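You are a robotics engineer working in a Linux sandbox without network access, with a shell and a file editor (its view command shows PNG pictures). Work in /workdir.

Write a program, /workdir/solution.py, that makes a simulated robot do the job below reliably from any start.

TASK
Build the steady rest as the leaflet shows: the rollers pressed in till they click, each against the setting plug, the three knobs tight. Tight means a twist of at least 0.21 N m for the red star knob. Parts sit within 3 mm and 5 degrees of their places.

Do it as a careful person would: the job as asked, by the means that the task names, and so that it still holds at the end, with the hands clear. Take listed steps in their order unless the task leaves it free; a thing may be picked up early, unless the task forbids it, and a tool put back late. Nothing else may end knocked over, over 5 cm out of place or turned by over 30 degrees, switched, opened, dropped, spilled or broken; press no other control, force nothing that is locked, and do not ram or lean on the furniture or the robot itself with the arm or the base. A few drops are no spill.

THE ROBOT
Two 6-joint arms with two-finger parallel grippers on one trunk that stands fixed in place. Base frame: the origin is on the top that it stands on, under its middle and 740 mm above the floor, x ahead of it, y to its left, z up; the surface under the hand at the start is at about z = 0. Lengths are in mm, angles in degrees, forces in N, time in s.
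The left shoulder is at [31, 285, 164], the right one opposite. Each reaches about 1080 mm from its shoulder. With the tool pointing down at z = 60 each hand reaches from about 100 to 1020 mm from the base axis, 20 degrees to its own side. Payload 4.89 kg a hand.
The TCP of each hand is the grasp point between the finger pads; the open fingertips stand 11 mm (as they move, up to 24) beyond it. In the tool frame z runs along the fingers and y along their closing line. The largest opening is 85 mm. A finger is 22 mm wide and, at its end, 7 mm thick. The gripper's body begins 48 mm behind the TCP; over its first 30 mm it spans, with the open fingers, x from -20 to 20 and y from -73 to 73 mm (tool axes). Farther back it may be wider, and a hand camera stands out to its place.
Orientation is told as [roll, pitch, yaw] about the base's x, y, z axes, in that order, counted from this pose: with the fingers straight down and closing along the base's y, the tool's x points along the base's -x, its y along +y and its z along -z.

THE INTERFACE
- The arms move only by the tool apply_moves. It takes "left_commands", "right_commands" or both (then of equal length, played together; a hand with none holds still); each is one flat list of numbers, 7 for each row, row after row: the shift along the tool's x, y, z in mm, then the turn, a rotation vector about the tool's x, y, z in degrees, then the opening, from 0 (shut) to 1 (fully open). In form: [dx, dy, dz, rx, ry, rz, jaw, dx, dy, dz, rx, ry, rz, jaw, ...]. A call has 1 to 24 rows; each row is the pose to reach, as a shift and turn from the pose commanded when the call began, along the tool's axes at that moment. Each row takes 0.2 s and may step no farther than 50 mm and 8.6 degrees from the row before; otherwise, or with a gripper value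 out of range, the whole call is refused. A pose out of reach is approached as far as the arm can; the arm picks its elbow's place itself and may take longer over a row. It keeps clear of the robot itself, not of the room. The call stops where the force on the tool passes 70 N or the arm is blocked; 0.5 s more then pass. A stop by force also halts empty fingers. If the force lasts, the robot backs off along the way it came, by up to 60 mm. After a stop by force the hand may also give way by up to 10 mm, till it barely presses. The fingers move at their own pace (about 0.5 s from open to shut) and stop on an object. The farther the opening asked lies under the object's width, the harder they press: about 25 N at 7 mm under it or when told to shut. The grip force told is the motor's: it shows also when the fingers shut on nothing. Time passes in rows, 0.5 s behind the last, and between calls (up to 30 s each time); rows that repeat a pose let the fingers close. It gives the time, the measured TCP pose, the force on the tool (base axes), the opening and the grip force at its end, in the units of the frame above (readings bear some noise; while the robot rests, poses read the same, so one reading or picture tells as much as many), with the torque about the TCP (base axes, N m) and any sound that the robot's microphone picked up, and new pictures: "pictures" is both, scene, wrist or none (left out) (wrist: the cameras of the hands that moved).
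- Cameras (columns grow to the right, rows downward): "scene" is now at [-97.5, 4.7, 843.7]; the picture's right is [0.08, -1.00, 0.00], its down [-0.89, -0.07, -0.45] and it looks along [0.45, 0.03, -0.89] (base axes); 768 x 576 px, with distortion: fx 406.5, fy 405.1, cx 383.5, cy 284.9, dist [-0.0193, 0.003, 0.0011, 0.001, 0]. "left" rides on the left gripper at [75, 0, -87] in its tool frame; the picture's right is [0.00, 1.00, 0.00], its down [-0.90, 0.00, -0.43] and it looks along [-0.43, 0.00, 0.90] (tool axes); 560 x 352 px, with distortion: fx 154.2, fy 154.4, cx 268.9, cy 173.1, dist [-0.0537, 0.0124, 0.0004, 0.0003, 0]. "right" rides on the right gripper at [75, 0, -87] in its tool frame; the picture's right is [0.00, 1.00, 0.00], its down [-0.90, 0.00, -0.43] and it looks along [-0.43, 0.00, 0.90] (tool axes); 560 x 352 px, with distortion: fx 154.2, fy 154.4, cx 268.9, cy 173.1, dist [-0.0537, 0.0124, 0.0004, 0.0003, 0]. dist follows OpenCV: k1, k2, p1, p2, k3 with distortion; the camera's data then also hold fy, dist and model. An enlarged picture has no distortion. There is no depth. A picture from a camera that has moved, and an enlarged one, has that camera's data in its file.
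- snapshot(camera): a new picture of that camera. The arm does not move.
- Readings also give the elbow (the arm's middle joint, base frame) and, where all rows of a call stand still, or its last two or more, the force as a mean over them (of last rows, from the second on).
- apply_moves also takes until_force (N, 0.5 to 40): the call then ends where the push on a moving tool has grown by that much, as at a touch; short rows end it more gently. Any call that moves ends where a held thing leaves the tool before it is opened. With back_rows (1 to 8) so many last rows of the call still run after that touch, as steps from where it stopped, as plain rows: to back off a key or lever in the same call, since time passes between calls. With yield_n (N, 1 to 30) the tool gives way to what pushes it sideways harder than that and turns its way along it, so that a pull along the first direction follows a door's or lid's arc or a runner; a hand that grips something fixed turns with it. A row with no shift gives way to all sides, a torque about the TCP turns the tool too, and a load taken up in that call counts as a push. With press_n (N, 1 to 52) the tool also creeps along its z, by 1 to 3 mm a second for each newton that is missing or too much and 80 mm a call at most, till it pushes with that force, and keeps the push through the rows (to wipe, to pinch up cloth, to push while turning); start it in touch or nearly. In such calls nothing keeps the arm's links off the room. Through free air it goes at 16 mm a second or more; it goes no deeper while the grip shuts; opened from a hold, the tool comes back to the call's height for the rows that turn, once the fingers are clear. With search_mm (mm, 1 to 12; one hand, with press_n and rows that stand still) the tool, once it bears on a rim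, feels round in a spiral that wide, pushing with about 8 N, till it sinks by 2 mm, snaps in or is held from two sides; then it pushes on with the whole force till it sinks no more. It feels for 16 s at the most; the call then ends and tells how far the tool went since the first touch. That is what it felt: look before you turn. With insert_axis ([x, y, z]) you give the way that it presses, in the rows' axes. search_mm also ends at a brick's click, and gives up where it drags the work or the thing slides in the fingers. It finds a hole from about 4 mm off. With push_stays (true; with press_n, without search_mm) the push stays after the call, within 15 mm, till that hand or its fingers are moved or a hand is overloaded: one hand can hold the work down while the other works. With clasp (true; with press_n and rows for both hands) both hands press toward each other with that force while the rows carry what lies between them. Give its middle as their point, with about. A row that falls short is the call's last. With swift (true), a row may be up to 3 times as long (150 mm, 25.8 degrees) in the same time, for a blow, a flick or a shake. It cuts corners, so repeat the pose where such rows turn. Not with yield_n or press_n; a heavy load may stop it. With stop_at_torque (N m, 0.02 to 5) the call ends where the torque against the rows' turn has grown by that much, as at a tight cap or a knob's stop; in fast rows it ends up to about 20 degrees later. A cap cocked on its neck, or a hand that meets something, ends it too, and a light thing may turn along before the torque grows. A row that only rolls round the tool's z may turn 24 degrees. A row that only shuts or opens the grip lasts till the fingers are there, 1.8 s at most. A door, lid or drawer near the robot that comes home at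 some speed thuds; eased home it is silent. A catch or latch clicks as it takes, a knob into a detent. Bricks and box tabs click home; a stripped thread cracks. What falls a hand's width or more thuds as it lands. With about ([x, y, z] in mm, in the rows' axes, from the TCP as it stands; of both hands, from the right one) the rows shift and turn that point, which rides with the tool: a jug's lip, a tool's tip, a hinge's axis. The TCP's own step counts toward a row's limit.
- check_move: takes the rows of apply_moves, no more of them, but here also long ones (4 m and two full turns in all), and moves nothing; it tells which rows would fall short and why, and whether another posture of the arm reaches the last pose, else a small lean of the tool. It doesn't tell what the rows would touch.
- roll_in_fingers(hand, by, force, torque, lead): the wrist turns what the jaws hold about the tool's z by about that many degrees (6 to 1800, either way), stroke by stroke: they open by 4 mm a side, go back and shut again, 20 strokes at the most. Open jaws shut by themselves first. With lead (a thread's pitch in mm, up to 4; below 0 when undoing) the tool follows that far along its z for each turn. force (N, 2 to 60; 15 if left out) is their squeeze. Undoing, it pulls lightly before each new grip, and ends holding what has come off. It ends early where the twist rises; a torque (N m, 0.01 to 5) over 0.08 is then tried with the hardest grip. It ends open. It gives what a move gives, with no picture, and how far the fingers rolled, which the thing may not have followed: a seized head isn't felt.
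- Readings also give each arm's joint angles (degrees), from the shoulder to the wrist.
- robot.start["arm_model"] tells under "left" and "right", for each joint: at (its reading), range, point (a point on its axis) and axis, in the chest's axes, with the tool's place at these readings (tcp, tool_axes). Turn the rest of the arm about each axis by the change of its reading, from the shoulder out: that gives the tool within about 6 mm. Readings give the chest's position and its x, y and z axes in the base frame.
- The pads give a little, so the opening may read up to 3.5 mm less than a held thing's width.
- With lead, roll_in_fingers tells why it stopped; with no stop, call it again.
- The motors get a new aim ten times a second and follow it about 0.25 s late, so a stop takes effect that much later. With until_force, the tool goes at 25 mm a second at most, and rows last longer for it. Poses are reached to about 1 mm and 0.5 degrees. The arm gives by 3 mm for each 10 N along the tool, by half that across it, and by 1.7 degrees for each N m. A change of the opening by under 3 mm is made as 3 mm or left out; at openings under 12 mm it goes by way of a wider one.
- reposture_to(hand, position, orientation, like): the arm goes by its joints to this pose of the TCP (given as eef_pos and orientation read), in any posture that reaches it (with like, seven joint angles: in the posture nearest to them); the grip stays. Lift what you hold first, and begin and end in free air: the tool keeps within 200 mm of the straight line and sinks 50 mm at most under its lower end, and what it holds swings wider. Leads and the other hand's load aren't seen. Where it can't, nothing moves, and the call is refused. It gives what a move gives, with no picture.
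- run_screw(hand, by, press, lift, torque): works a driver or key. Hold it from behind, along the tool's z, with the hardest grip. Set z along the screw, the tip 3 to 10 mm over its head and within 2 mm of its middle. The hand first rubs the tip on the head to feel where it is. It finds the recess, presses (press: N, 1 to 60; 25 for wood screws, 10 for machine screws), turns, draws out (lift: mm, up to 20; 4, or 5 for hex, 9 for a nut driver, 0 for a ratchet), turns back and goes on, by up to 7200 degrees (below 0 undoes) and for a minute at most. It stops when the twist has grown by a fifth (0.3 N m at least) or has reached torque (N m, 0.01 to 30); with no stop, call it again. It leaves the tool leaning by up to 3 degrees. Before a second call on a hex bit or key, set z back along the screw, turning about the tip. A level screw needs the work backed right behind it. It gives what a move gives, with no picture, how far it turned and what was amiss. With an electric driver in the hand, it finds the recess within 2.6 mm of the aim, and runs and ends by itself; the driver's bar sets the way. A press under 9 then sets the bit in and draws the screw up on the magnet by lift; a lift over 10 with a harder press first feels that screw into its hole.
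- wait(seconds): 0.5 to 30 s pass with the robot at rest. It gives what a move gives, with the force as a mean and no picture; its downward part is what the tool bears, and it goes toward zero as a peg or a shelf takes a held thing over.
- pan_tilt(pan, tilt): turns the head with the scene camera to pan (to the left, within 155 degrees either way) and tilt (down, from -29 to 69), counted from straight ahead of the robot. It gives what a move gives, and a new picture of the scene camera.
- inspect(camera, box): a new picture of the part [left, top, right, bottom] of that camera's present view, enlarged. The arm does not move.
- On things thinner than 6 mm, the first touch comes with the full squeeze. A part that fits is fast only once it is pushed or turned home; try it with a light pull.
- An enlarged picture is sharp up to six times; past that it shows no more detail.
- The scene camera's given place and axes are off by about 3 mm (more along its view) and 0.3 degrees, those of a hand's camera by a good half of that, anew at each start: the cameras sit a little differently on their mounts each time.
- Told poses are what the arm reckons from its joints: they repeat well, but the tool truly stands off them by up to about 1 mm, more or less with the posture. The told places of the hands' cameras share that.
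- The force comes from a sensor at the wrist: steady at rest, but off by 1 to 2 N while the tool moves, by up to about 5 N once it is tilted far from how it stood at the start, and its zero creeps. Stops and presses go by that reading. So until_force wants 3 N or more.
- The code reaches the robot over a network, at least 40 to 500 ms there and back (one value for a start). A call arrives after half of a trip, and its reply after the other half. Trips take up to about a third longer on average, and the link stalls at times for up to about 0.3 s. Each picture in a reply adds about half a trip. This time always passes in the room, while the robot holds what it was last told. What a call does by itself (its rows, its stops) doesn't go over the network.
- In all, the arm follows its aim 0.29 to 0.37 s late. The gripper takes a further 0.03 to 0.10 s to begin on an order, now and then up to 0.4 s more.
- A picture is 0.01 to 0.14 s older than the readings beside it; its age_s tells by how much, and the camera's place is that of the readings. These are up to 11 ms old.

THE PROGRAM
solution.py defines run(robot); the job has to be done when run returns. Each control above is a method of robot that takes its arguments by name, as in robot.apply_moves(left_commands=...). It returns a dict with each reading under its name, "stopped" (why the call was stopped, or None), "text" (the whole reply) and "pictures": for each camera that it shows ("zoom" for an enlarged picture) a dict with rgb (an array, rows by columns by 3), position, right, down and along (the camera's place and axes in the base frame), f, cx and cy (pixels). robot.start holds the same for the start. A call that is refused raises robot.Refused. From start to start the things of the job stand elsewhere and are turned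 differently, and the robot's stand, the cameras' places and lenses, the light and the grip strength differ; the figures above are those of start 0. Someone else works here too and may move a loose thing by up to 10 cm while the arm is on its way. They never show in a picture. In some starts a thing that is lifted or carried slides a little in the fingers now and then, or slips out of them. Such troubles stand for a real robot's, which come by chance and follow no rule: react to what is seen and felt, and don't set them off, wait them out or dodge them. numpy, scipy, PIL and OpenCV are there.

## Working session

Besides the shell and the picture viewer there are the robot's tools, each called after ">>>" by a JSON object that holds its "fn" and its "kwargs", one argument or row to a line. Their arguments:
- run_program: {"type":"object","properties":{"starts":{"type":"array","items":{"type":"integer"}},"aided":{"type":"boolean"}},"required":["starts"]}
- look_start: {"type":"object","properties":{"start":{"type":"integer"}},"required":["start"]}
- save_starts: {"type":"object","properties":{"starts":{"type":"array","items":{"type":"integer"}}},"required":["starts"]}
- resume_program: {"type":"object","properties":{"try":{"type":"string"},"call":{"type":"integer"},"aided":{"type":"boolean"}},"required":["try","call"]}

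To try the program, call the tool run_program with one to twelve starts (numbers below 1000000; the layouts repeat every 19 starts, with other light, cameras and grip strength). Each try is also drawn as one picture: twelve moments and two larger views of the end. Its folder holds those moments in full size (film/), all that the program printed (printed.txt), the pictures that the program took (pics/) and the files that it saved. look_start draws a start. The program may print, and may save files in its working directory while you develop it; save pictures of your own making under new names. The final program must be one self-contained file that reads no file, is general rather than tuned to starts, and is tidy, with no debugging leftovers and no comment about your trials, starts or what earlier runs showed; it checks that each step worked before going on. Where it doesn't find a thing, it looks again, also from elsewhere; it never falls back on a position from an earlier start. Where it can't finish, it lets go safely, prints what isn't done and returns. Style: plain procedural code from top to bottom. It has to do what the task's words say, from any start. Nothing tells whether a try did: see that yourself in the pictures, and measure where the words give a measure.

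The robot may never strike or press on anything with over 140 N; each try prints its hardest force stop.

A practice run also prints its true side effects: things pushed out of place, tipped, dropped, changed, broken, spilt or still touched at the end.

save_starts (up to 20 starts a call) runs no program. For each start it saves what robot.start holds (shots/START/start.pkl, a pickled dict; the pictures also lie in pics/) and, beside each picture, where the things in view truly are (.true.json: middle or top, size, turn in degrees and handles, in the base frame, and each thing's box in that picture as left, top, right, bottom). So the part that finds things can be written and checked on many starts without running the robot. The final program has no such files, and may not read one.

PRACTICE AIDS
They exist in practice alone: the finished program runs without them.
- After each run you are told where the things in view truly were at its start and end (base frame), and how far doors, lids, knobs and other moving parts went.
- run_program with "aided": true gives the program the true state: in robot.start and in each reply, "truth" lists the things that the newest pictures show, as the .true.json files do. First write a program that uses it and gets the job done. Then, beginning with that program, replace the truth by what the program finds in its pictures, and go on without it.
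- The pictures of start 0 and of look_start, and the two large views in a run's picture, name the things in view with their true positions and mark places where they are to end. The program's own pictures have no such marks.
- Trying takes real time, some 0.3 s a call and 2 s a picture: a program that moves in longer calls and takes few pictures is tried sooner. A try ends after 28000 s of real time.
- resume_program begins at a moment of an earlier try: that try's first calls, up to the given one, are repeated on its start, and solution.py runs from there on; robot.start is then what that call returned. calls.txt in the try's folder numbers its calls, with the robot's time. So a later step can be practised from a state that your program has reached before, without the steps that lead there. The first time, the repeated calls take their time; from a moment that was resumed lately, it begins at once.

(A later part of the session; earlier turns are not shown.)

```bash
cd /workdir/dev; cat mk.sh; wc -l a_head.py b0_shapes.py b_cam.py d_vision.py e_spot.py c_motion.py f_route.py g_look.py h_handle.py i_build.py x_drop.py; cat a_head.py b0_shapes.py
```

```text
#!/bin/bash
cd /workdir/dev
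cat a_head.py b0_shapes.py b_cam.py d_vision.py $(ls e_*.py 2>/dev/null) c_motion.py $(ls [f-k]_*.py 2>/dev/null) > S.py
cp S.py ../solution.py
[ -n "$1" ] && cat "$@" >> ../solution.py
true
   57 a_head.py
  138 b0_shapes.py
   53 b_cam.py
  121 d_vision.py
  134 e_spot.py
  146 c_motion.py
  109 f_route.py
  182 g_look.py
  215 h_handle.py
  269 i_build.py
   47 x_drop.py
 1471 total
"""Builds the steady rest: the setting plug, three slotted arms, three rollers, three knobs.

Lengths are in mm, angles in degrees. One hand works at a time; the other is swung back.
A hand's pose is [x, y, z, yaw, pitch]: pitch leans the hand about the fingers' closing line,
the camera's side going up when it is positive. A thing is a dict of its kind, its middle
("at") and its axes, with z up as it sits in the finished rest.
"""
import cv2
import numpy as np
from scipy.spatial.transform import Rotation

DOWN = np.diag([-1.0, 1.0, -1.0])
UP = np.array([0.0, 0.0, 1.0])
SIDE = {"left": 1, "right": -1}
OTHER = {"left": "right", "right": "left"}
WRIST_LENGTH = 240.0   # from the TCP back to the wrist's middle joint
FINGER_LENGTH = 23.0   # how far the fingertips stand beyond the TCP when they hold a part
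LEAN = 55.0            # the pitch at which a part is taken that has to be stood up
WORK_RADIUS = 590.0    # things farther from the frame belong to other jobs
ATTEMPTS = 7           # for each step
CLOCK = [0.0, 0]  # DBG
def rec(tag, pictures, **k): __import__("pickle").dump(dict(k, tag=tag, clock=CLOCK[0], pictures=[{a: b for a, b in p.items() if a != "rgb"} for p in pictures]), open("rec.pkl", "ab"))  # DBG
def TRUTH(world): return world["robot"].wait(seconds=0.5).get("truth") if "truth" in world["robot"].start else None  # DBG
def show(t): return f"{t['kind']}{np.round(t['at'], 1).tolist()}y{bearing(t['axes'][:, 0]):.1f}t{tilt(t):.1f}s{t.get('score', 0):.2f}u{t.get('support', 0):.2f}"  # DBG
def log(*a): open("log.txt", "a").write(f"{CLOCK[0]:.0f} " + " ".join(str(np.round(x, 2).tolist()) if isinstance(x, (np.ndarray, float, np.floating)) or (isinstance(x, list) and x and isinstance(x[0], float)) else str(x) for x in a) + "\n")  # DBG


class Setback(Exception):
    """A step didn't work out; it is tried again after a fresh look round."""


def require(condition, trouble):
    if not condition:
        raise Setback(trouble)


def turn(axes, angles):
    return Rotation.from_euler(axes, angles, degrees=True).as_matrix()


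def heading(angle):
    return turn("z", angle)[:, 0]


def bearing(vector):
    return np.degrees(np.arctan2(vector[1], vector[0]))


def wrap(angle, period=360):
    return (angle + period / 2) % period - period / 2


def apart(a, b):
    """The distance between two points as seen from above."""
    return np.hypot(a[0] - b[0], a[1] - b[1])


# ---------------------------------------------------------------- the things' shapes

STATIONS = (60, 180, 300)   # directions of the studs, from the frame's foot block
STUD_RADIUS = 80.0
RING_TOP = 32.0
SOCKET_FLOOR = 18.0
RACK_FLOOR = 4.0
HOLE = np.array([-35.8, 0.0, 7.0])   # the mouth of an arm's hole, in the arm's axes
ROLLER_RADIUS = 26.0   # from the plug's axis to that of a roller which touches it
TOUCHING = 0.25        # the widest gap that a picture can't tell from a touch
SIZE = {"plug": (30, 30, 52), "arm": (88, 22, 14), "roller": (22, 22, 24), "knob": (30, 30, 24),
        "frame": (240, 230, 64), "rack": (40, 146, 15), "leaflet": (0, 420, 0)}
PITCH = 1.25           # of the studs' thread
PARTS = ("plug", "arm", "roller", "knob")
GRIP_POINT = {"plug": (0, 0, 0), "arm": (-18, 0, 0), "roller": (0, 0, 6), "knob": (0, 0, 5)}
BULK = {"plug": (0, 0, 0), "arm": (0, 0, 0), "roller": (0, 0, 6), "knob": (0, 0, 4)}   # the middle of a part's body
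OVERHANG = {"roller": (0, 11), "knob": (-3, 14)}   # level and radius of the face that hides a pin or hub from above
SCALE_SHOWS = 0.03
GRIP_DEPTH = {"plug": -4, "arm": 5, "roller": 1, "knob": 6}   # of the fingertips under an upright part's grip point


def ring(radius, z, count, x=0.0, y=0.0):
    """Edge points: each row holds a point and the edge's direction there."""
    angle = np.linspace(0, 2 * np.pi, count, endpoint=False)
    points = np.c_[x + radius * np.cos(angle), y + radius * np.sin(angle), np.full(count, z)]
    along = np.roll(points, -1, 0) - np.roll(points, 1, 0)
    return np.c_[points, along / np.linalg.norm(along, axis=1)[:, None]]


def line(start, end, count):
    along = np.subtract(end, start)
    points = start + np.outer((np.arange(count) + 0.5) / count, along)
    return np.c_[points, np.tile(along / np.linalg.norm(along), (count, 1))]


def oblong(back, front, half, z, lengthwise, crosswise):
    return np.vstack([line((back, y, z), (front, y, z), lengthwise) for y in (-half, half)]
                     + [line((x, -half, z), (x, half, z), crosswise) for x in (back, front)])


def placed(edges, axes, at=0.0):
    return np.c_[edges[:, :3] @ axes.T + at, edges[:, 3:] @ axes.T]


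def star(radius, z):
    return ring(radius * (1 + 0.12 * np.cos(np.arange(70) * np.pi / 7)), z, 70)


def near_side(edges, sight):
    """The part of a ring that faces the camera."""
    return edges[edges[:, 4] * sight[0] - edges[:, 3] * sight[1] > 0.15]


def outline(thing, eye):
    """The edges of an upright thing that show from a camera's place, in the thing's own axes."""
    kind, sight = thing["kind"], (eye - thing["at"]) @ thing["axes"]
    sight = sight / np.linalg.norm(sight)
    if kind == "plug":
        edges = [ring(13.5, 26, 60), ring(15, 24.5, 60)]
    elif kind == "arm":
        edges = [oblong(-44, 44, 11, 7, 30, 10), oblong(4.2, 23.7, 4.46, 7, 10, 5), ring(4.3, 7, 24, x=HOLE[0])]
    elif kind == "roller":
        edges = [ring(10.2, 12, 48), ring(11, 11.2, 32), ring(5, 12.3, 32), near_side(ring(11, 0.8, 32), sight)]
    elif kind == "knob":
        edges = [star(13.85, 12), star(15.17, 10.4), near_side(star(15.17, -2.6), sight)]
    elif kind == "rack":
        edges = [placed(oblong(-73, 73, 19.5, 7.5, 40, 10), turn("z", 90))]
        edges += [ring(4.4, 7.5, 12, y=y) for y in (-49, 0, 49)]
    elif kind == "leaflet":
        edges = [line((0, -210, 0), (0, 210, 0), 80)] + [line((0, y, 0), (50, y, 100), 20) for y in (-210, 210)]
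    else:
        station = [ring(2.95, 21.1, 16, x=STUD_RADIUS)]
        station += [line((62, y, 6.7), (100, y, 6.7), 15) for y in (-17.8, -12.4, 12.4, 17.8)]
        edges = [ring(59.9, 0, 90), ring(102.4, 0, 150)[15:136], ring(43.2, 0, 60), ring(16.3, 0, 30)]
        edges += [placed(np.vstack(station), turn("z", angle)) for angle in STATIONS]
    return np.vstack(edges)


def prism(contour, low, high, sharp=False):
    """The edge points of a prism along z. Each row also holds the normals of the two faces that
    meet there, and whether the edge is sharp: a smooth one shows only where it bounds the view."""
    out, ones = np.cross(contour[:, 3:], UP), np.ones((len(contour), 1))
    rows = [np.c_[placed(contour, np.eye(3), z * UP), out, ones * side * UP, ones]
            for z, side in ((low, -1), (high, 1))]
    before, between = np.roll(out, 1, 0), (contour[:, :3] + np.roll(contour[:, :3], 1, 0)) / 2
    if sharp:
        between = out * (out * contour[:, :3]).sum(1)[:, None]
        between = between + np.roll(between, 1, 0)
    for z in np.linspace(low, high, int((high - low) / 5) + 3)[1:-1]:
        rows.append(np.c_[between + z * UP, ones * UP, out, before, ones * sharp][(out * before).sum(1) < 0.999])
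    return np.vstack(rows)


def on_face(edges):
    """Edges drawn on a part's top or bottom face, in the rows of prism."""
    normals = np.sign(edges[:, 2:3]) * UP
    return np.c_[edges, normals, normals, np.ones(len(edges))]


def solid(kind):
    """All the edges of a part, for any view of it."""
    if kind == "plug":
        return prism(ring(15, 0, 24), -25, 25)
    if kind == "roller":
        return np.vstack([prism(ring(11, 0, 20), 0.4, 11.6), prism(ring(4, 0, 8), -11.6, -2), on_face(ring(5, 12, 10))])
    if kind == "knob":
        return np.vstack([prism(star(15.17, 0)[::2], -2.6, 11.2), prism(ring(8, 0, 14), -11.7, -3.1),
                          on_face(ring(3.6, -12, 8))])
    half = np.vstack([line((-44, -11, 0), (44, -11, 0), 15), line((44, -11, 0), (44, 11, 0), 4)])
    holes = [edges for z in (-7, 7) for edges in (oblong(4.2, 23.7, 4.46, z, 4, 2), ring(4.3, z, 8, x=HOLE[0]))]
    return np.vstack([prism(np.vstack([half, -half]), -7, 7, sharp=True), on_face(np.vstack(holes))])


def resting(kind, at, yaw=0.0):
    """A thing that stands upright on the bench."""
    return {"kind": kind, "at": np.array([at[0], at[1], SIZE[kind][2] / 2]), "axes": turn("z", yaw)}


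def spun(part):
    """The part in all the ways, in steps, that it may be turned about its axis."""
    yaws = {"arm": range(0, 360, 4), "knob": range(-36, 36, 6)}.get(part["kind"], [0])
    return [dict(part, axes=part["axes"] @ turn("z", yaw)) for yaw in yaws]


def tilt(thing):
    slope = np.degrees(np.arccos(np.clip(thing["axes"][2, 2], -1, 1)))
    return min(slope, 180 - slope) if thing["kind"] == "plug" else slope


def point_of(thing, local):
    return thing["at"] + thing["axes"] @ local


def shifted(thing, change, axes):
    rotation = Rotation.from_rotvec(axes @ change[3:6], degrees=True).as_matrix()
    return dict(thing, at=thing["at"] + axes @ change[:3], axes=rotation @ thing["axes"])
```

```bash
cd /workdir/dev; cat b_cam.py d_vision.py
```

```text
# ---------------------------------------------------------------- cameras

def view_axes(picture):
    return np.array([picture["right"], picture["down"], picture["along"]], float)


def project(picture, points):
    local = (np.atleast_2d(points) - picture["position"]) @ view_axes(picture).T
    depth = np.maximum(local[:, 2], 1.0)
    x, y = local[:, 0] / depth, local[:, 1] / depth
    if picture.get("dist") is not None:
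        k1, k2, p1, p2, k3 = picture["dist"]
        r2 = np.minimum(x * x + y * y, 6.0)
        radial = 1 + r2 * (k1 + r2 * (k2 + r2 * k3))
        x, y = (x * radial + 2 * p1 * x * y + p2 * (r2 + 2 * x * x),
                y * radial + p1 * (r2 + 2 * y * y) + 2 * p2 * x * y)
    return np.c_[picture["cx"] + picture["f"] * x, picture["cy"] + picture.get("fy", picture["f"]) * y]


def enlarge(robot, camera, view, points):
    """An enlarged picture that holds these points, as far as the camera's view does."""
    height, width = view["rgb"].shape[:2]
    pixels = project(view, points)
    low, high = pixels.min(0), pixels.max(0)
    scale = np.clip(max((high - low) / [width, height]), 1 / 6, 0.9)
    half = scale * np.array([width, height]) / 2
    middle = np.clip((low + high) / 2, half, [width, height] - half)
    box = [int(value) for value in (*(middle - half), *(middle + half))]
    CLOCK[1] += 1  # DBG
    return dict(robot.inspect(camera=camera, box=box)["pictures"]["zoom"], id=CLOCK[1] - 1)  # DBG
    return robot.inspect(camera=camera, box=box)["pictures"]["zoom"]


def square(centre, half, z):
    return np.array([[centre[0] + a * half, centre[1] + b * half, z] for a in (-1, 1) for b in (-1, 1)])


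def remount(picture, hand, mount):
    """The picture with its camera shifted and turned on the hand by the mount's errors."""
    axes = view_axes(picture)
    tool = axes.T @ hand["eye_axes"]
    axes = axes @ Rotation.from_rotvec(tool @ mount[3:], degrees=True).as_matrix().T
    return dict(picture, position=picture["position"] + tool @ mount[:3],
                right=axes[0], down=axes[1], along=axes[2])


def hand_picture(hand, centre, radius):
    """An enlarged picture of a ball of that radius, from the hand's camera."""
    axes = hand["eye_axes"] @ hand["axes"].T
    view = dict(hand["lens"], position=hand["at"] + hand["axes"] @ hand["eye"],
                right=axes[0], down=axes[1], along=axes[2])
    corners = centre + radius * np.vstack([axes[:2], -axes[:2]])
    return remount(enlarge(hand["robot"], hand["name"], view, corners), hand, hand["mount"])


# ---------------------------------------------------------------- finding things in pictures

def top_view(pictures, corner, shape, cell):
    """A level patch, as one camera's pictures show it: rows run along x, columns along y."""
    points = corner + cell * np.c_[np.indices(shape).reshape(2, -1).T, np.zeros(shape[0] * shape[1])]
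    view = np.zeros((*shape, 3), np.float32)
    for picture in pictures:
        pixels = project(picture, points).reshape(*shape, 2).astype(np.float32)
        footprint = cell * picture["f"] / np.linalg.norm(points.mean(0) - picture["position"])
        image = cv2.GaussianBlur(picture["rgb"].astype(np.float32), (0, 0), max(0.5, 0.4 * footprint))
        inside = ((pixels > 0) & (pixels < np.array(image.shape[1::-1]) - 1)).all(2)
        view[inside] = cv2.remap(image, pixels[..., 0], pixels[..., 1], cv2.INTER_LINEAR)[inside]
    return view


def edge_field(view):
    """Each edge's direction as a doubled angle, its length near 1 for any clear edge."""
    gx, gy = np.gradient(np.sqrt(view + 10), axis=(0, 1))
    field = np.dstack([(gx * gx - gy * gy).sum(2), 2 * (gx * gy).sum(2)])
    field /= (gx * gx + gy * gy).sum(2)[..., None] + 0.12
    return cv2.GaussianBlur(field.astype(np.float32), (0, 0), 0.8)


def match(pictures, guesses, reach, cell, count=1):
    """Slides the guesses over a view from above, up to reach in x and y. The best places, best first."""
    eye = pictures[0]["position"]
    shown = [placed(outline(guess, eye), guess["axes"], guess["at"]) for guess in guesses]
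    centre = np.array([*guesses[0]["at"][:2], np.median(shown[0][:, 2])])
    flat = []
    for edges in shown:
        ends = np.array([edges[:, :3], edges[:, :3] + 0.1 * edges[:, 3:]]) - eye
        flat.append((eye - centre + ends * (centre[2] - eye[2]) / ends[..., 2:])[..., :2] / cell)
    margin = int(max(np.abs(ends).max() for ends in flat)) + 2
    half = (np.ones(2) * reach / cell).astype(int)
    corner = centre - cell * np.array([*(half + margin), 0])
    field = edge_field(top_view(pictures, corner, 2 * (half + margin) + 1, cell))
    best, which = np.full(2 * half + 1, -1.0), np.zeros(2 * half + 1, int)
    for index, (points, ahead) in enumerate(flat):
        angle = 2 * np.arctan2(*(ahead - points).T[::-1])
        kernel = np.zeros((2 * margin + 1, 2 * margin + 1, 2), np.float32)
        np.add.at(kernel, tuple(np.round(points + margin).astype(int).T), -np.c_[np.cos(angle), np.sin(angle)])
        score = cv2.matchTemplate(field, kernel / len(points), cv2.TM_CCORR)
        which[score > best] = index
        best = np.maximum(best, score)
    found = []
    for _ in range(count):
        peak = np.unravel_index(best.argmax(), best.shape)
        guess = guesses[which[peak]]
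        scale = (np.median(shown[which[peak]][:, 2]) - eye[2]) / (centre[2] - eye[2])
        found.append(dict(guess, at=guess["at"] + scale * cell * np.array([*(peak - half), 0]), score=best[peak]))
        cv2.circle(best, (int(peak[1]), int(peak[0])), int(30 / cell), -1, -1)
    return found


def nearest_edges(image, pixels, along, span):
    """How far across each point the likeliest edge lies, and how clear it is, from 0 to 1."""
    across = np.c_[-along[:, 1], along[:, 0]]
    steps = np.arange(-span - 1, span + 1.01, 0.5)
    profile = 0
    for offset in (-2, 0, 2):
        grid = ((pixels + offset * along)[:, None] + steps[:, None] * across[:, None]).astype(np.float32)
        profile += cv2.remap(image, grid[..., 0], grid[..., 1], cv2.INTER_LINEAR) / 3
    slope = np.linalg.norm(profile[:, 2:] - profile[:, :-2], axis=2)
    before, middle, after, steps = slope[:, :-2], slope[:, 1:-1], slope[:, 2:], steps[2:-2]
    appeal = ((middle >= before) & (middle > after)) * np.sqrt(middle) * np.exp(-(steps / span) ** 2 * 1.4)
    pick = np.arange(len(pixels)), appeal.argmax(1)
    bend = np.minimum(before[pick] - 2 * middle[pick] + after[pick], -1e-6)
    offset = steps[pick[1]] + np.clip(0.25 * (before[pick] - after[pick]) / bend, -0.5, 0.5)
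    inside = ((pixels > span + 3) & (pixels < np.array(image.shape[1::-1]) - span - 4)).all(1)
    return np.c_[across, offset, inside * (appeal[pick] > 0) * middle[pick] ** 2 / (middle[pick] ** 2 + 20)]


def fit_edges(pictures, model, spread, spans):
    """Fits the values for which model(values), a camera and its edges for each picture, lies on the
    pictures' edges. The values start at 0, give or take spread. Also tells what share of the edges is there."""
    images = [cv2.GaussianBlur(picture["rgb"].astype(np.float32), (0, 0), 0.7) for picture in pictures]
    values = np.zeros(len(spread))
    free = np.diag(spread)[np.array(spread) > 0]
    for span in spans:
        weights = np.linalg.lstsq(free.T, values, rcond=None)[0]
        pixels, found = [], []
        for image, (camera, edges) in zip(images, model(values)):
            pixels.append(project(camera, edges[:, :3]))
            along = project(camera, edges[:, :3] + 0.1 * edges[:, 3:]) - pixels[-1]
            found.append(nearest_edges(image, pixels[-1], along / np.linalg.norm(along, axis=1)[:, None], span))
        across, offset, clear = np.split(np.vstack(found), [2, 3], axis=1)
        offset, clear = offset.ravel(), clear.ravel()
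        nudged = [np.vstack([project(camera, edges[:, :3]) for camera, edges in model(values + 0.01 * way)])
                  for way in free]
        slopes = ((np.array(nudged) - np.vstack(pixels)) * across).sum(2).T / 0.01
        step = np.zeros(len(free))
        for share in (0.6, 0.6, 0.25, 0.25, 0.25, 0.25, 0.25):
            scale = max(0.4, share * span)
            trust = clear / (1 + ((offset - slopes @ step) / scale) ** 2) ** 2 / (2 * scale) ** 2
            step = np.linalg.solve(slopes.T @ (slopes * trust[:, None]) + np.eye(len(free)),
                                   slopes.T @ (trust * offset) - weights)
        values = values + step @ free
    return values, np.mean(clear * (np.abs(offset - slopes @ step) < 1))


def steadied(pictures, values):
    """The pictures with their cameras shifted across the view, by two values each."""
    return [dict(picture, position=picture["position"] + shift @ view_axes(picture)[:2])
            for picture, shift in zip(pictures, values.reshape(-1, 2))]


def refine(pictures, thing, spread, axes=np.eye(3), spans=(10, 6, 4, 3, 2, 2)):
    """The thing as it fits the pictures best; spread tells how far it may shift along and turn about the axes.
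    Views from different places are allowed to disagree by the noise in the arm's readings."""
    outlines = [outline(thing, picture["position"]) for picture in pictures]
    noise = 0.4 if any(apart(picture["position"], pictures[0]["position"]) > 5 for picture in pictures) else 0.0

    def model(values):
        moved = shifted(thing, values, axes)
        return [(picture, placed(edges, moved["axes"], moved["at"]))
                for picture, edges in zip(steadied(pictures, values[6:]), outlines)]

    values, support = fit_edges(pictures, model, spread + [noise] * 2 * len(pictures), spans)
    return dict(shifted(thing, values, axes), support=support)
```

```bash
cd /workdir/dev; cat e_spot.py c_motion.py f_route.py
```

```text
def colour_masks(view):
    """Where a view has the colour of the bench's mat, and of each kind of part."""
    red, green, blue = np.moveaxis(np.log(view + 8), -1, 0)
    steel = (np.ptp([red, green, blue], axis=0) < 0.2) & (2 * green - red - blue < 0.14) & (green > 4.1)
    return {"mat": (2 * green - red - blue > 0.14) & (green > red) & (green > blue - 0.05),
            "knob": (red - green > 0.55) & (red - blue > 0.55),
            "roller": (green - blue > 0.33) & (red - green > -0.03) & (red - green < 0.5),
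            "plug": steel, "arm": steel}


def colour_share(pictures, name, at, inner, outer):
    """How much of a level ring round a point has that colour."""
    cell = outer / 20
    view = top_view(pictures, at - [outer, outer, 0], (41, 41), cell)
    radius = cell * np.hypot(*(np.indices((41, 41)) - 20))
    return colour_masks(view)[name][(radius >= inner) & (radius <= outer)].mean()


def coloured_spots(pictures, kind, centre, reach):
    """Rough places of the patches that have the colour and about the size of a knob or a roller."""
    half = (np.ones(2) * reach).astype(int)
    corner = np.array([*(centre[:2] - half), 20.0])
    mask = colour_masks(top_view(pictures, corner, 2 * half + 1, 1.0))[kind].astype(np.uint8)
    _, _, stats, middles = cv2.connectedComponentsWithStats(cv2.morphologyEx(mask, cv2.MORPH_CLOSE, np.ones((5, 5))))
    return [resting(kind, corner[:2] + middle[::-1]) for middle, area in zip(middles[1:], stats[1:, 4])
            if 0.2 < area / SIZE[kind][0] ** 2 < 2.5]


def spot(pictures, kind, centre, reach):
    """Rough places of the parts of a kind that lie on the mat."""
    if kind == "arm":
        found = match(pictures, spun(resting(kind, centre)), reach, 1.2, 5)
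        return [part for part in found if part["score"] > 0.52]
    if kind == "plug":
        found = [part for part in match(pictures, spun(resting(kind, centre)), reach, 1.2, 20)
                 if part["score"] > 0.5 and colour_share(pictures, kind, part["at"] + 26 * UP, 0, 11) > 0.7]
    else:
        found = coloured_spots(pictures, kind, centre, reach)
    return [part for part in found if colour_share(pictures, "mat", part["at"] + 10 * UP, 20, 36) > 0.2]


def sample(image, pixels):
    return cv2.remap(image, pixels.astype(np.float32), None, cv2.INTER_LINEAR)


def evidence(picture, kind, known):
    """Where a picture has the colour of that kind of part, and its edges, with the known things left out."""
    image = cv2.GaussianBlur(picture["rgb"].astype(np.float32), (0, 0), 0.7)
    free = np.ones(image.shape[:2], np.float32)
    for thing in known:
        edges = solid(thing["kind"]) if thing["kind"] in PARTS else outline(thing, picture["position"])
        points = placed(edges[:, :6], thing["axes"], thing["at"])[:, :3]
        if ((points - picture["position"]) @ picture["along"]).min() > 20:
            cv2.fillConvexPoly(free, cv2.convexHull(project(picture, points).astype(np.int32)), 0)
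    free = cv2.erode(free, np.ones((5, 5)))
    return colour_masks(image)[kind] * free, edge_field(image) * free[..., None]


def likeness(picture, mask, field, kind, at, axes, margin):
    """For many poses of a part at once: how well an enlarged picture's edges, and its colour inside
    and outside the part's bounds, agree with them."""
    edges = solid(kind).astype(np.float32)
    points, normals = edges[:, :3], edges[:, 6:9] + edges[:, 9:12]
    spin = (view_axes(picture) @ axes).transpose(0, 2, 1).astype(np.float32)
    place = ((at - picture["position"]) @ view_axes(picture).T).astype(np.float32)[:, None]
    sight = -(spin @ place.transpose(0, 2, 1))[..., 0]
    first, second = sight @ edges[:, 6:9].T > 0, sight @ edges[:, 9:12].T > 0
    shown = (first != second) | (first & (edges[:, 12] > 0))
    if kind in OVERHANG:
        level, radius = OVERHANG[kind]
        rise = (level - points[:, 2]) / np.maximum(sight[:, 2:], 1e-3)
        shown &= (rise <= 0) | (np.hypot(*(points[:, i] + rise * sight[:, i:i + 1] for i in (0, 1))) > radius)
    outward = np.float32(margin) * normals / np.linalg.norm(normals, axis=1)[:, None]
    local = [(points + shift) @ spin + place for shift in (0, edges[:, 3:6], -outward, outward)]
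    pixels, ahead, inside, outside = (spots[..., :2] * (np.float32(picture["f"]) / spots[..., 2:])
                                      + np.float32([picture["cx"], picture["cy"]]) for spots in local)
    u, v = np.moveaxis(ahead - pixels, -1, 0)
    length, found = np.hypot(u, v) + 1e-6, sample(field, pixels)
    sharpness = (found[..., 0] * (u * u - v * v) - found[..., 1] * 2 * u * v) / length
    bounds = length * shown * (first != second) * ((points[:, 2] > 0) | (kind != "roller"))
    contrast = sample(mask, inside) - 0.5 * sample(mask, outside)
    return np.array([(sharpness * shown).sum(1) / (length * shown).sum(1), (contrast * bounds).sum(1) / bounds.sum(1)])


def scale_marks(pictures, arm):
    """How clearly the pictures show the scale on the arm's top face."""
    grid = np.mgrid[-24:0:0.3, -8.5:-5.4, 7:8][..., 0].T
    ripples = [0.0]
    for picture in pictures:
        if (picture["position"] - arm["at"]) @ arm["axes"][:, 2] > 30:
            pixels = project(picture, grid.reshape(-1, 3) @ arm["axes"].T + arm["at"]).reshape(*grid.shape[:2], 2)
            shade = np.log(sample(picture["rgb"].astype(np.float32), pixels).mean((0, 2)) + 8)
            ripples.append(np.abs(np.fft.rfft(np.diff(shade))[9:12]).max() / len(shade) * 5)
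    return max(ripples)


def locate(pictures, kind, centre, reach, known):
    """The pose, any way up and at any height, in which a part near the centre best explains the pictures.
    Many poses are drawn where the colour fits; the better ones are jolted, less and less, and the best is kept."""
    random, total = np.random.default_rng(0), 1500
    fields = [evidence(picture, kind, known) for picture in pictures]
    scale = pictures[0]["f"] / np.linalg.norm(centre - pictures[0]["position"])
    at = np.c_[centre[:2] + random.uniform(-reach, reach, (90000, 2)), random.uniform(6, 85, 90000)]
    filled = np.prod([sample(cv2.GaussianBlur(mask, (0, 0), 4 * scale), project(picture, at).reshape(300, 300, 2)) + 0.02
                      for picture, (mask, _) in zip(pictures, fields)], axis=0, dtype=float).ravel() ** 1.5
    at = random.choice(at, 6 * total, p=filled / filled.sum())
    angles = random.uniform(0, 360, at.shape)
    if kind == "arm":
        angles[:, :2] = random.choice([0, 90], (len(at), 2), p=[0.75, 0.25]) + random.normal(0, 12, (len(at), 2))
    axes = turn("xyz", angles)
    for count, step in zip(np.geomspace(total / 3, 4, 22).astype(int), np.geomspace(6, 0.4, 22)):
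        blur = 0.4 * step * scale
        views = [(picture, cv2.GaussianBlur(mask, (0, 0), blur), cv2.GaussianBlur(field, (0, 0), blur) * (1 + blur) ** 0.6)
                 for picture, (mask, field) in zip(pictures, fields)]
        score = sum(likeness(*view, kind, at, axes, 1.2 + 0.6 * step).sum(0) for view in views)
        best = np.repeat(np.argsort(-score)[:count], total // count)
        jolted = (np.diff(best, prepend=-1) == 0)[:, None]
        jolt = jolted * random.normal(0, step, (len(best), 6)) * random.uniform(0, 1.5, (len(best), 1))
        flips = turn("xy", 180 * jolted * (random.random((len(best), 2)) < 0.06))
        middle = at[best] + axes[best] @ BULK[kind] + jolt[:, :3]
        axes = axes[best] @ Rotation.from_rotvec(jolt[:, 3:] * 2 / np.array(SIZE[kind])[[1, 0, 0]]).as_matrix() @ flips
        at = middle - axes @ BULK[kind]
        score = sum(likeness(*view, kind, at, axes, 1.2 + 0.6 * step).sum(0) for view in views)
        pick = score.reshape(count, -1).argmax(1) + np.arange(0, len(best), total // count)
        at, axes = at[pick], axes[pick]
    best = score[pick].argmax()
    part = {"kind": kind, "at": at[best], "axes": axes[best], "score": score[pick][best] / 2 / len(pictures)}
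    if kind == "arm":
        flipped = dict(part, axes=part["axes"] @ turn("x", 180))
        down = min(part, flipped, key=lambda arm: arm["axes"][2, 2])
        part = max(part, flipped, key=lambda arm: scale_marks(pictures, arm) + SCALE_SHOWS * (arm is down) * abs(arm["axes"][2, 2]))
    return part


# ---------------------------------------------------------------- moving the hands

def tool_axes(pose):
    return turn("z", pose[3]) @ DOWN @ turn("y", pose[4])


def wrist_zero(hand, pose):
    """The yaw at which the hand's last joint is in the middle of its range."""
    reach = (pose[:3] - WRIST_LENGTH * tool_axes(pose)[:, 2])[:2] - hand["base"]
    offset = np.arcsin(min(1.0, hand["offset"] / np.hypot(*reach)))
    side = SIDE[hand["name"]]
    return wrap(bearing(reach) + 20 * side) - 20 * side + side * np.degrees(offset)


def wrist_turn(hand, pose):
    """How far a pose turns the hand's last joint from the middle of its range."""
    return wrap(pose[3] - wrist_zero(hand, pose))


def unwound(hand, pose):
    """The same pose, its yaw counted as the wrist has to turn."""
    return np.array([*pose[:3], wrist_zero(hand, pose) + wrist_turn(hand, pose), pose[4]])


def note(hand, reply):
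    """Keeps the hand's readings from a reply."""
    name = hand["name"]
    hand["at"] = np.array(reply[name + "_eef_pos"], float)
    hand["axes"] = turn("xyz", reply[name + "_orientation"]) @ DOWN
    hand["force"] = np.array(reply[name + "_force"], float)
    hand["width"] = reply[name + "_gripper_width"]
    hand["heard"] += str(reply.get("heard", ""))
    hand["stopped"] = reply["stopped"]
    if reply.get("heard") or (reply["stopped"] and "as much as was asked" not in reply["stopped"]): log("  !", reply.get("heard"), reply["stopped"], hand["at"])  # DBG
    CLOCK[0] = reply["clock"]  # DBG


def adopt_reading(hand):
    """Takes the measured pose as the commanded one."""
    axes = hand["axes"]
    pitch = np.degrees(np.arctan2(axes[2, 0], -axes[2, 2]))
    hand["pose"] = unwound(hand, np.array([*hand["at"], bearing(axes[:, 1]) - 90, pitch]))
    hand["aim_axes"] = axes


def new_hand(robot, name):
    model = robot.start["arm_model"][name]
    points = np.array(model["point"]) + robot.start["chest position"]
    picture = robot.start["pictures"][name]
    hand = {"robot": robot, "name": name, "base": points[0, :2], "heard": "", "opening": 85.0,
            "offset": abs((points[5] - points[0]) @ model["axis"][1]),
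            "mount": np.zeros(6), "frame": None, "held": None, "lens": picture}
    note(hand, robot.start)
    adopt_reading(hand)
    hand["eye"] = hand["axes"].T @ (picture["position"] - hand["at"])
    hand["eye_axes"] = view_axes(picture) @ hand["axes"]
    return hand


def rows_for(hand, poses):
    """The poses as rows for the robot; the turns are counted on past half a circle."""
    rows, before = [], np.zeros(3)
    for pose in poses:
        shift = hand["aim_axes"].T @ (pose[:3] - hand["pose"][:3])
        rotation = Rotation.from_matrix(hand["aim_axes"].T @ tool_axes(pose)).as_rotvec(degrees=True)
        if np.linalg.norm(rotation - before) > 180:
            rotation *= 1 - 360 / np.linalg.norm(rotation)
        rows += [*shift, *rotation, min(1.0, hand["opening"] / 85)]
        before = rotation
    return {hand["name"] + "_commands": [float(value) for value in rows]}


def steps_along(start, waypoints, step, turn_step):
    poses = []
    for goal in waypoints:
        change = np.array(goal, float) - start
        count = int(np.ceil(max(np.linalg.norm(change[:3]) / step, np.hypot(*change[3:]) / turn_step, 1)))
        poses += [start + change * (i + 1) / count for i in range(count)]
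        start = poses[-1]
    return poses


def move(hand, *waypoints, step=45.0, turn_step=8.0, settle=0, **options):
    """Moves through the waypoints; False if the move was stopped or fell short."""
    poses = steps_along(hand["pose"], waypoints, step, turn_step)
    poses += poses[-1:] * settle
    while poses:
        count = 1
        while count < min(24, len(poses)) and np.abs(poses[count] - hand["pose"])[3:].sum() < 170:
            count += 1
        batch, poses = poses[:count], poses[count:]
        reply = hand["robot"].apply_moves(**rows_for(hand, batch), **options)
        note(hand, reply)
        if reply["stopped"] or "out of reach" in reply["text"]:
            if not reply["stopped"]: log("  ! reach", reply["text"][-300:])  # DBG
            adopt_reading(hand)
            return False
        hand["pose"], hand["aim_axes"] = batch[-1].copy(), tool_axes(batch[-1])
        miss = hand["at"] - hand["pose"][:3]
        if np.linalg.norm(hand["force"]) < 5:
            hand["pose"][:3] += miss * (1.0 if np.linalg.norm(miss) > 2.5 else 0.25)
    return True


def raised(pose, by):
    return np.array(pose, float) + [0, 0, by, 0, 0]


def at_height(pose, z):
    return raised(pose, z - pose[2])


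def slid(pose, shift):
    return np.array(pose, float) + [shift[0], shift[1], 0, 0, 0]


def set_opening(hand, opening):
    hand["opening"] = opening
    move(hand, hand["pose"], settle=2)


def lower(hand, z, force, step=5.0):
    """Goes straight down to that height, or till the hand bears on something; True if it got there."""
    return move(hand, at_height(hand["pose"], z), step=step, until_force=force)


def centre_over(hand, pose):
    """Takes up the last tenths of a millimetre between the hand and the pose, as seen from above."""
    for _ in range(3):
        if apart(pose, hand["at"]) > 0.2:
            move(hand, slid(hand["pose"], pose[:3] - hand["at"]), settle=1)


def high_pose(hand, direction):
    """A pose high over the bench, at that direction from the hand's base."""
    pose = np.array([*(hand["base"] + 430 * heading(direction)[:2]), 400, 0, 0])
    return pose + [0, 0, 0, wrist_zero(hand, pose), 0]


def swing(hand, direction):
    """Swings the hand round its base, high over the bench, to point that way."""
    start = bearing(hand["pose"][:2] - hand["base"])
    angles = np.linspace(start, direction, int(abs(direction - start) / 25) + 2)
    return move(hand, at_height(hand["pose"], 400), *[high_pose(hand, angle) for angle in angles])


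# ---------------------------------------------------------------- keeping clear of things

def blocks(thing):
    """Upright blocks that enclose a thing: rows of x, y, yaw, half length, half width, rounding, top."""
    kind, yaw = thing["kind"], bearing(thing["axes"][:, 0])
    if kind == "frame":
        rows = [(10, 0, 0, 120, 115, 0, 11), (0, 0, 0, 0, 0, 103, RING_TOP), (115, 0, 0, 22, 82, 0, 50)]
        for angle in STATIONS:
            rows += [(*(turn("z", angle) @ [81, y, 0])[:2], angle, 20, 3, 0, 39) for y in (-15, 15)]
            rows += [(*(STUD_RADIUS * heading(angle))[:2], 0, 0, 0, 4, 54)]
    elif kind == "rack":
        rows = [(0, 0, 0, 19.5, 73, 0, 15), (0, 0, 0, 11, 94, 0, 8)]
    elif kind == "leaflet":
        rows = [(100 + z / 5, 0, 0, 100 - z / 5, 212, 0, z + 30) for z in range(0, 250, 30)]
    else:
        half = np.abs(turn("z", -yaw) @ thing["axes"]) @ SIZE[kind] / 2
        rounding = min(half[:2]) if kind != "arm" and abs(thing["axes"][2, 2]) > 0.9 else 0
        rows = [(0, 0, 0, half[0] - rounding, half[1] - rounding, rounding, thing["at"][2] + half[2])]
    return [(*(thing["at"] + turn("z", yaw) @ [x, y, 0])[:2], yaw + angle, *size) for x, y, angle, *size in rows]


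def obstacles(world, but=None):
    things = world["fixed"] + world["loose"] + list(world["built"].values())
    bases = [(*hand["base"], 0, 0, 0, 76, 190) for hand in world["hands"].values()]
    return np.array(bases + [row for thing in things if thing is not but for row in blocks(thing)])


def gap(rows, balls):
    """The least distance between the blocks and the balls (rows of x, y, z, radius)."""
    dx, dy = balls[:, :1] - rows[:, 0], balls[:, 1:2] - rows[:, 1]
    cos, sin = np.cos(np.radians(rows[:, 2])), np.sin(np.radians(rows[:, 2]))
    along, across = np.abs(dx * cos + dy * sin) - rows[:, 3], np.abs(dy * cos - dx * sin) - rows[:, 4]
    beside = np.hypot(np.maximum(along, 0), np.maximum(across, 0)) + np.minimum(np.maximum(along, across), 0)
    beside, above = beside - rows[:, 5], balls[:, 2:3] - rows[:, 6]
    distance = np.hypot(np.maximum(beside, 0), np.maximum(above, 0)) + np.minimum(np.maximum(beside, above), 0)
    return (distance - balls[:, 3:]).min()


def hand_balls(hand, pose, opening):
    """Balls that fill the fingers, the gripper, its camera, the wrist and what the hand holds."""
    balls = [(x, side * (opening / 2 + radius), FINGER_LENGTH - back, radius)
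             for back, radius in ((3.5, 3.5), (12, 4.5), (22, 6), (35, 9), (52, 15))
             for x in (radius - 11, 0, 11 - radius) for side in (-1, 1)]
    balls += [(0, y, -68, 24) for y in (-48, 0, 48)] + [(0, 0, z, 46) for z in (-115, -160, -200)]
    balls += [(72, y, -100, 28) for y in (-20, 20)]
    if hand["held"]:
        size = np.array(SIZE[hand["held"]["kind"]])
        balls += [(*point_of(hand["held"], share * (size - size.min()) / 2), 0.7 * size[1])
                  for share in np.linspace(-1, 1, 5)]
    balls, axes = np.array(balls), tool_axes(pose)
    balls[:, :3] = pose[:3] + balls[:, :3] @ axes.T
    side = SIDE[hand["name"]]
    sideways = heading(wrist_zero(hand, pose) - 90 * side)
    link = side * np.cross(axes[:, 2], sideways)
    wrist = pose[:3] - WRIST_LENGTH * axes[:, 2]
    knuckle = wrist + 100 * link / np.linalg.norm(link)
    return np.vstack([balls, [[*point, 62] for point in (wrist, knuckle, knuckle - hand["offset"] * sideways)]])


def clearance(rows, hand, pose, opening):
    """How far the hand stays from the blocks; its wrist has to stay well above the bench, too."""
    balls = hand_balls(hand, pose, opening)
    return min(gap(rows, balls), balls[-3:, 2].min() - 110)


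def arc(hand, start, goal, pull):
    """Poses from start to goal round the hand's base, drawn in toward it by pull at their middle."""
    ends = np.array([[apart(pose, hand["base"]), bearing(pose[:2] - hand["base"]), *pose[2:]]
                     for pose in (start, goal)])
    poses = []
    for share in np.linspace(0, 1, min(12, int(apart(start, goal) / 90 + abs(goal[3] - start[3]) / 80) + 2)):
        radius, angle, *rest = ends[0] + share * (ends[1] - ends[0])
        radius -= pull * np.sin(np.pi * share)
        poses.append(np.array([*(hand["base"] + radius * heading(angle)[:2]), *rest]))
    return poses


def route(world, hand, goal):
    """Waypoints up, over and down to the goal that the arm can reach and that touch nothing, or None."""
    rows, start, goal = obstacles(world), hand["pose"], unwound(hand, goal)
    opening, checks = max(hand["width"], hand["opening"]), 0
    margin = min(6, clearance(rows[:2], hand, start, opening), clearance(rows[:2], hand, goal, opening))
    for height in (50, 65, 80, 100, 120, 150, 220, 320):
        for pull in (0, 70, -70, 140):
            path = arc(hand, at_height(start, max(start[2], height)), at_height(goal, max(goal[2], height)), pull)
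            if any(clearance(rows, hand, pose, opening) < margin - 0.1 for pose in steps_along(path[0], path, 15, 12)):
                continue
            verdict = hand["robot"].check_move(**rows_for(hand, path + [goal]))["text"]
            if "fall short" not in verdict:
                return path + [goal]
            log("  no route", start, goal, len(path), verdict[:160])  # DBG
            checks += 1
            if checks == 5 or "no clear posture" in verdict:
                return None
    return None


def travel(world, hand, goal):
    """Goes to the goal; False if there is no way to it."""
    path = route(world, hand, goal)
    if path is None:
        return False
    path = [pose for before, pose in zip([hand["pose"]] + path, path) if np.abs(pose - before).max() > 0.05]
    arrived = not path or move(hand, *path, step=32.0 if hand["held"] else 45.0, settle=1)
    require_grip(hand)
    require(arrived, "the hand was stopped on its way")
    return True
```

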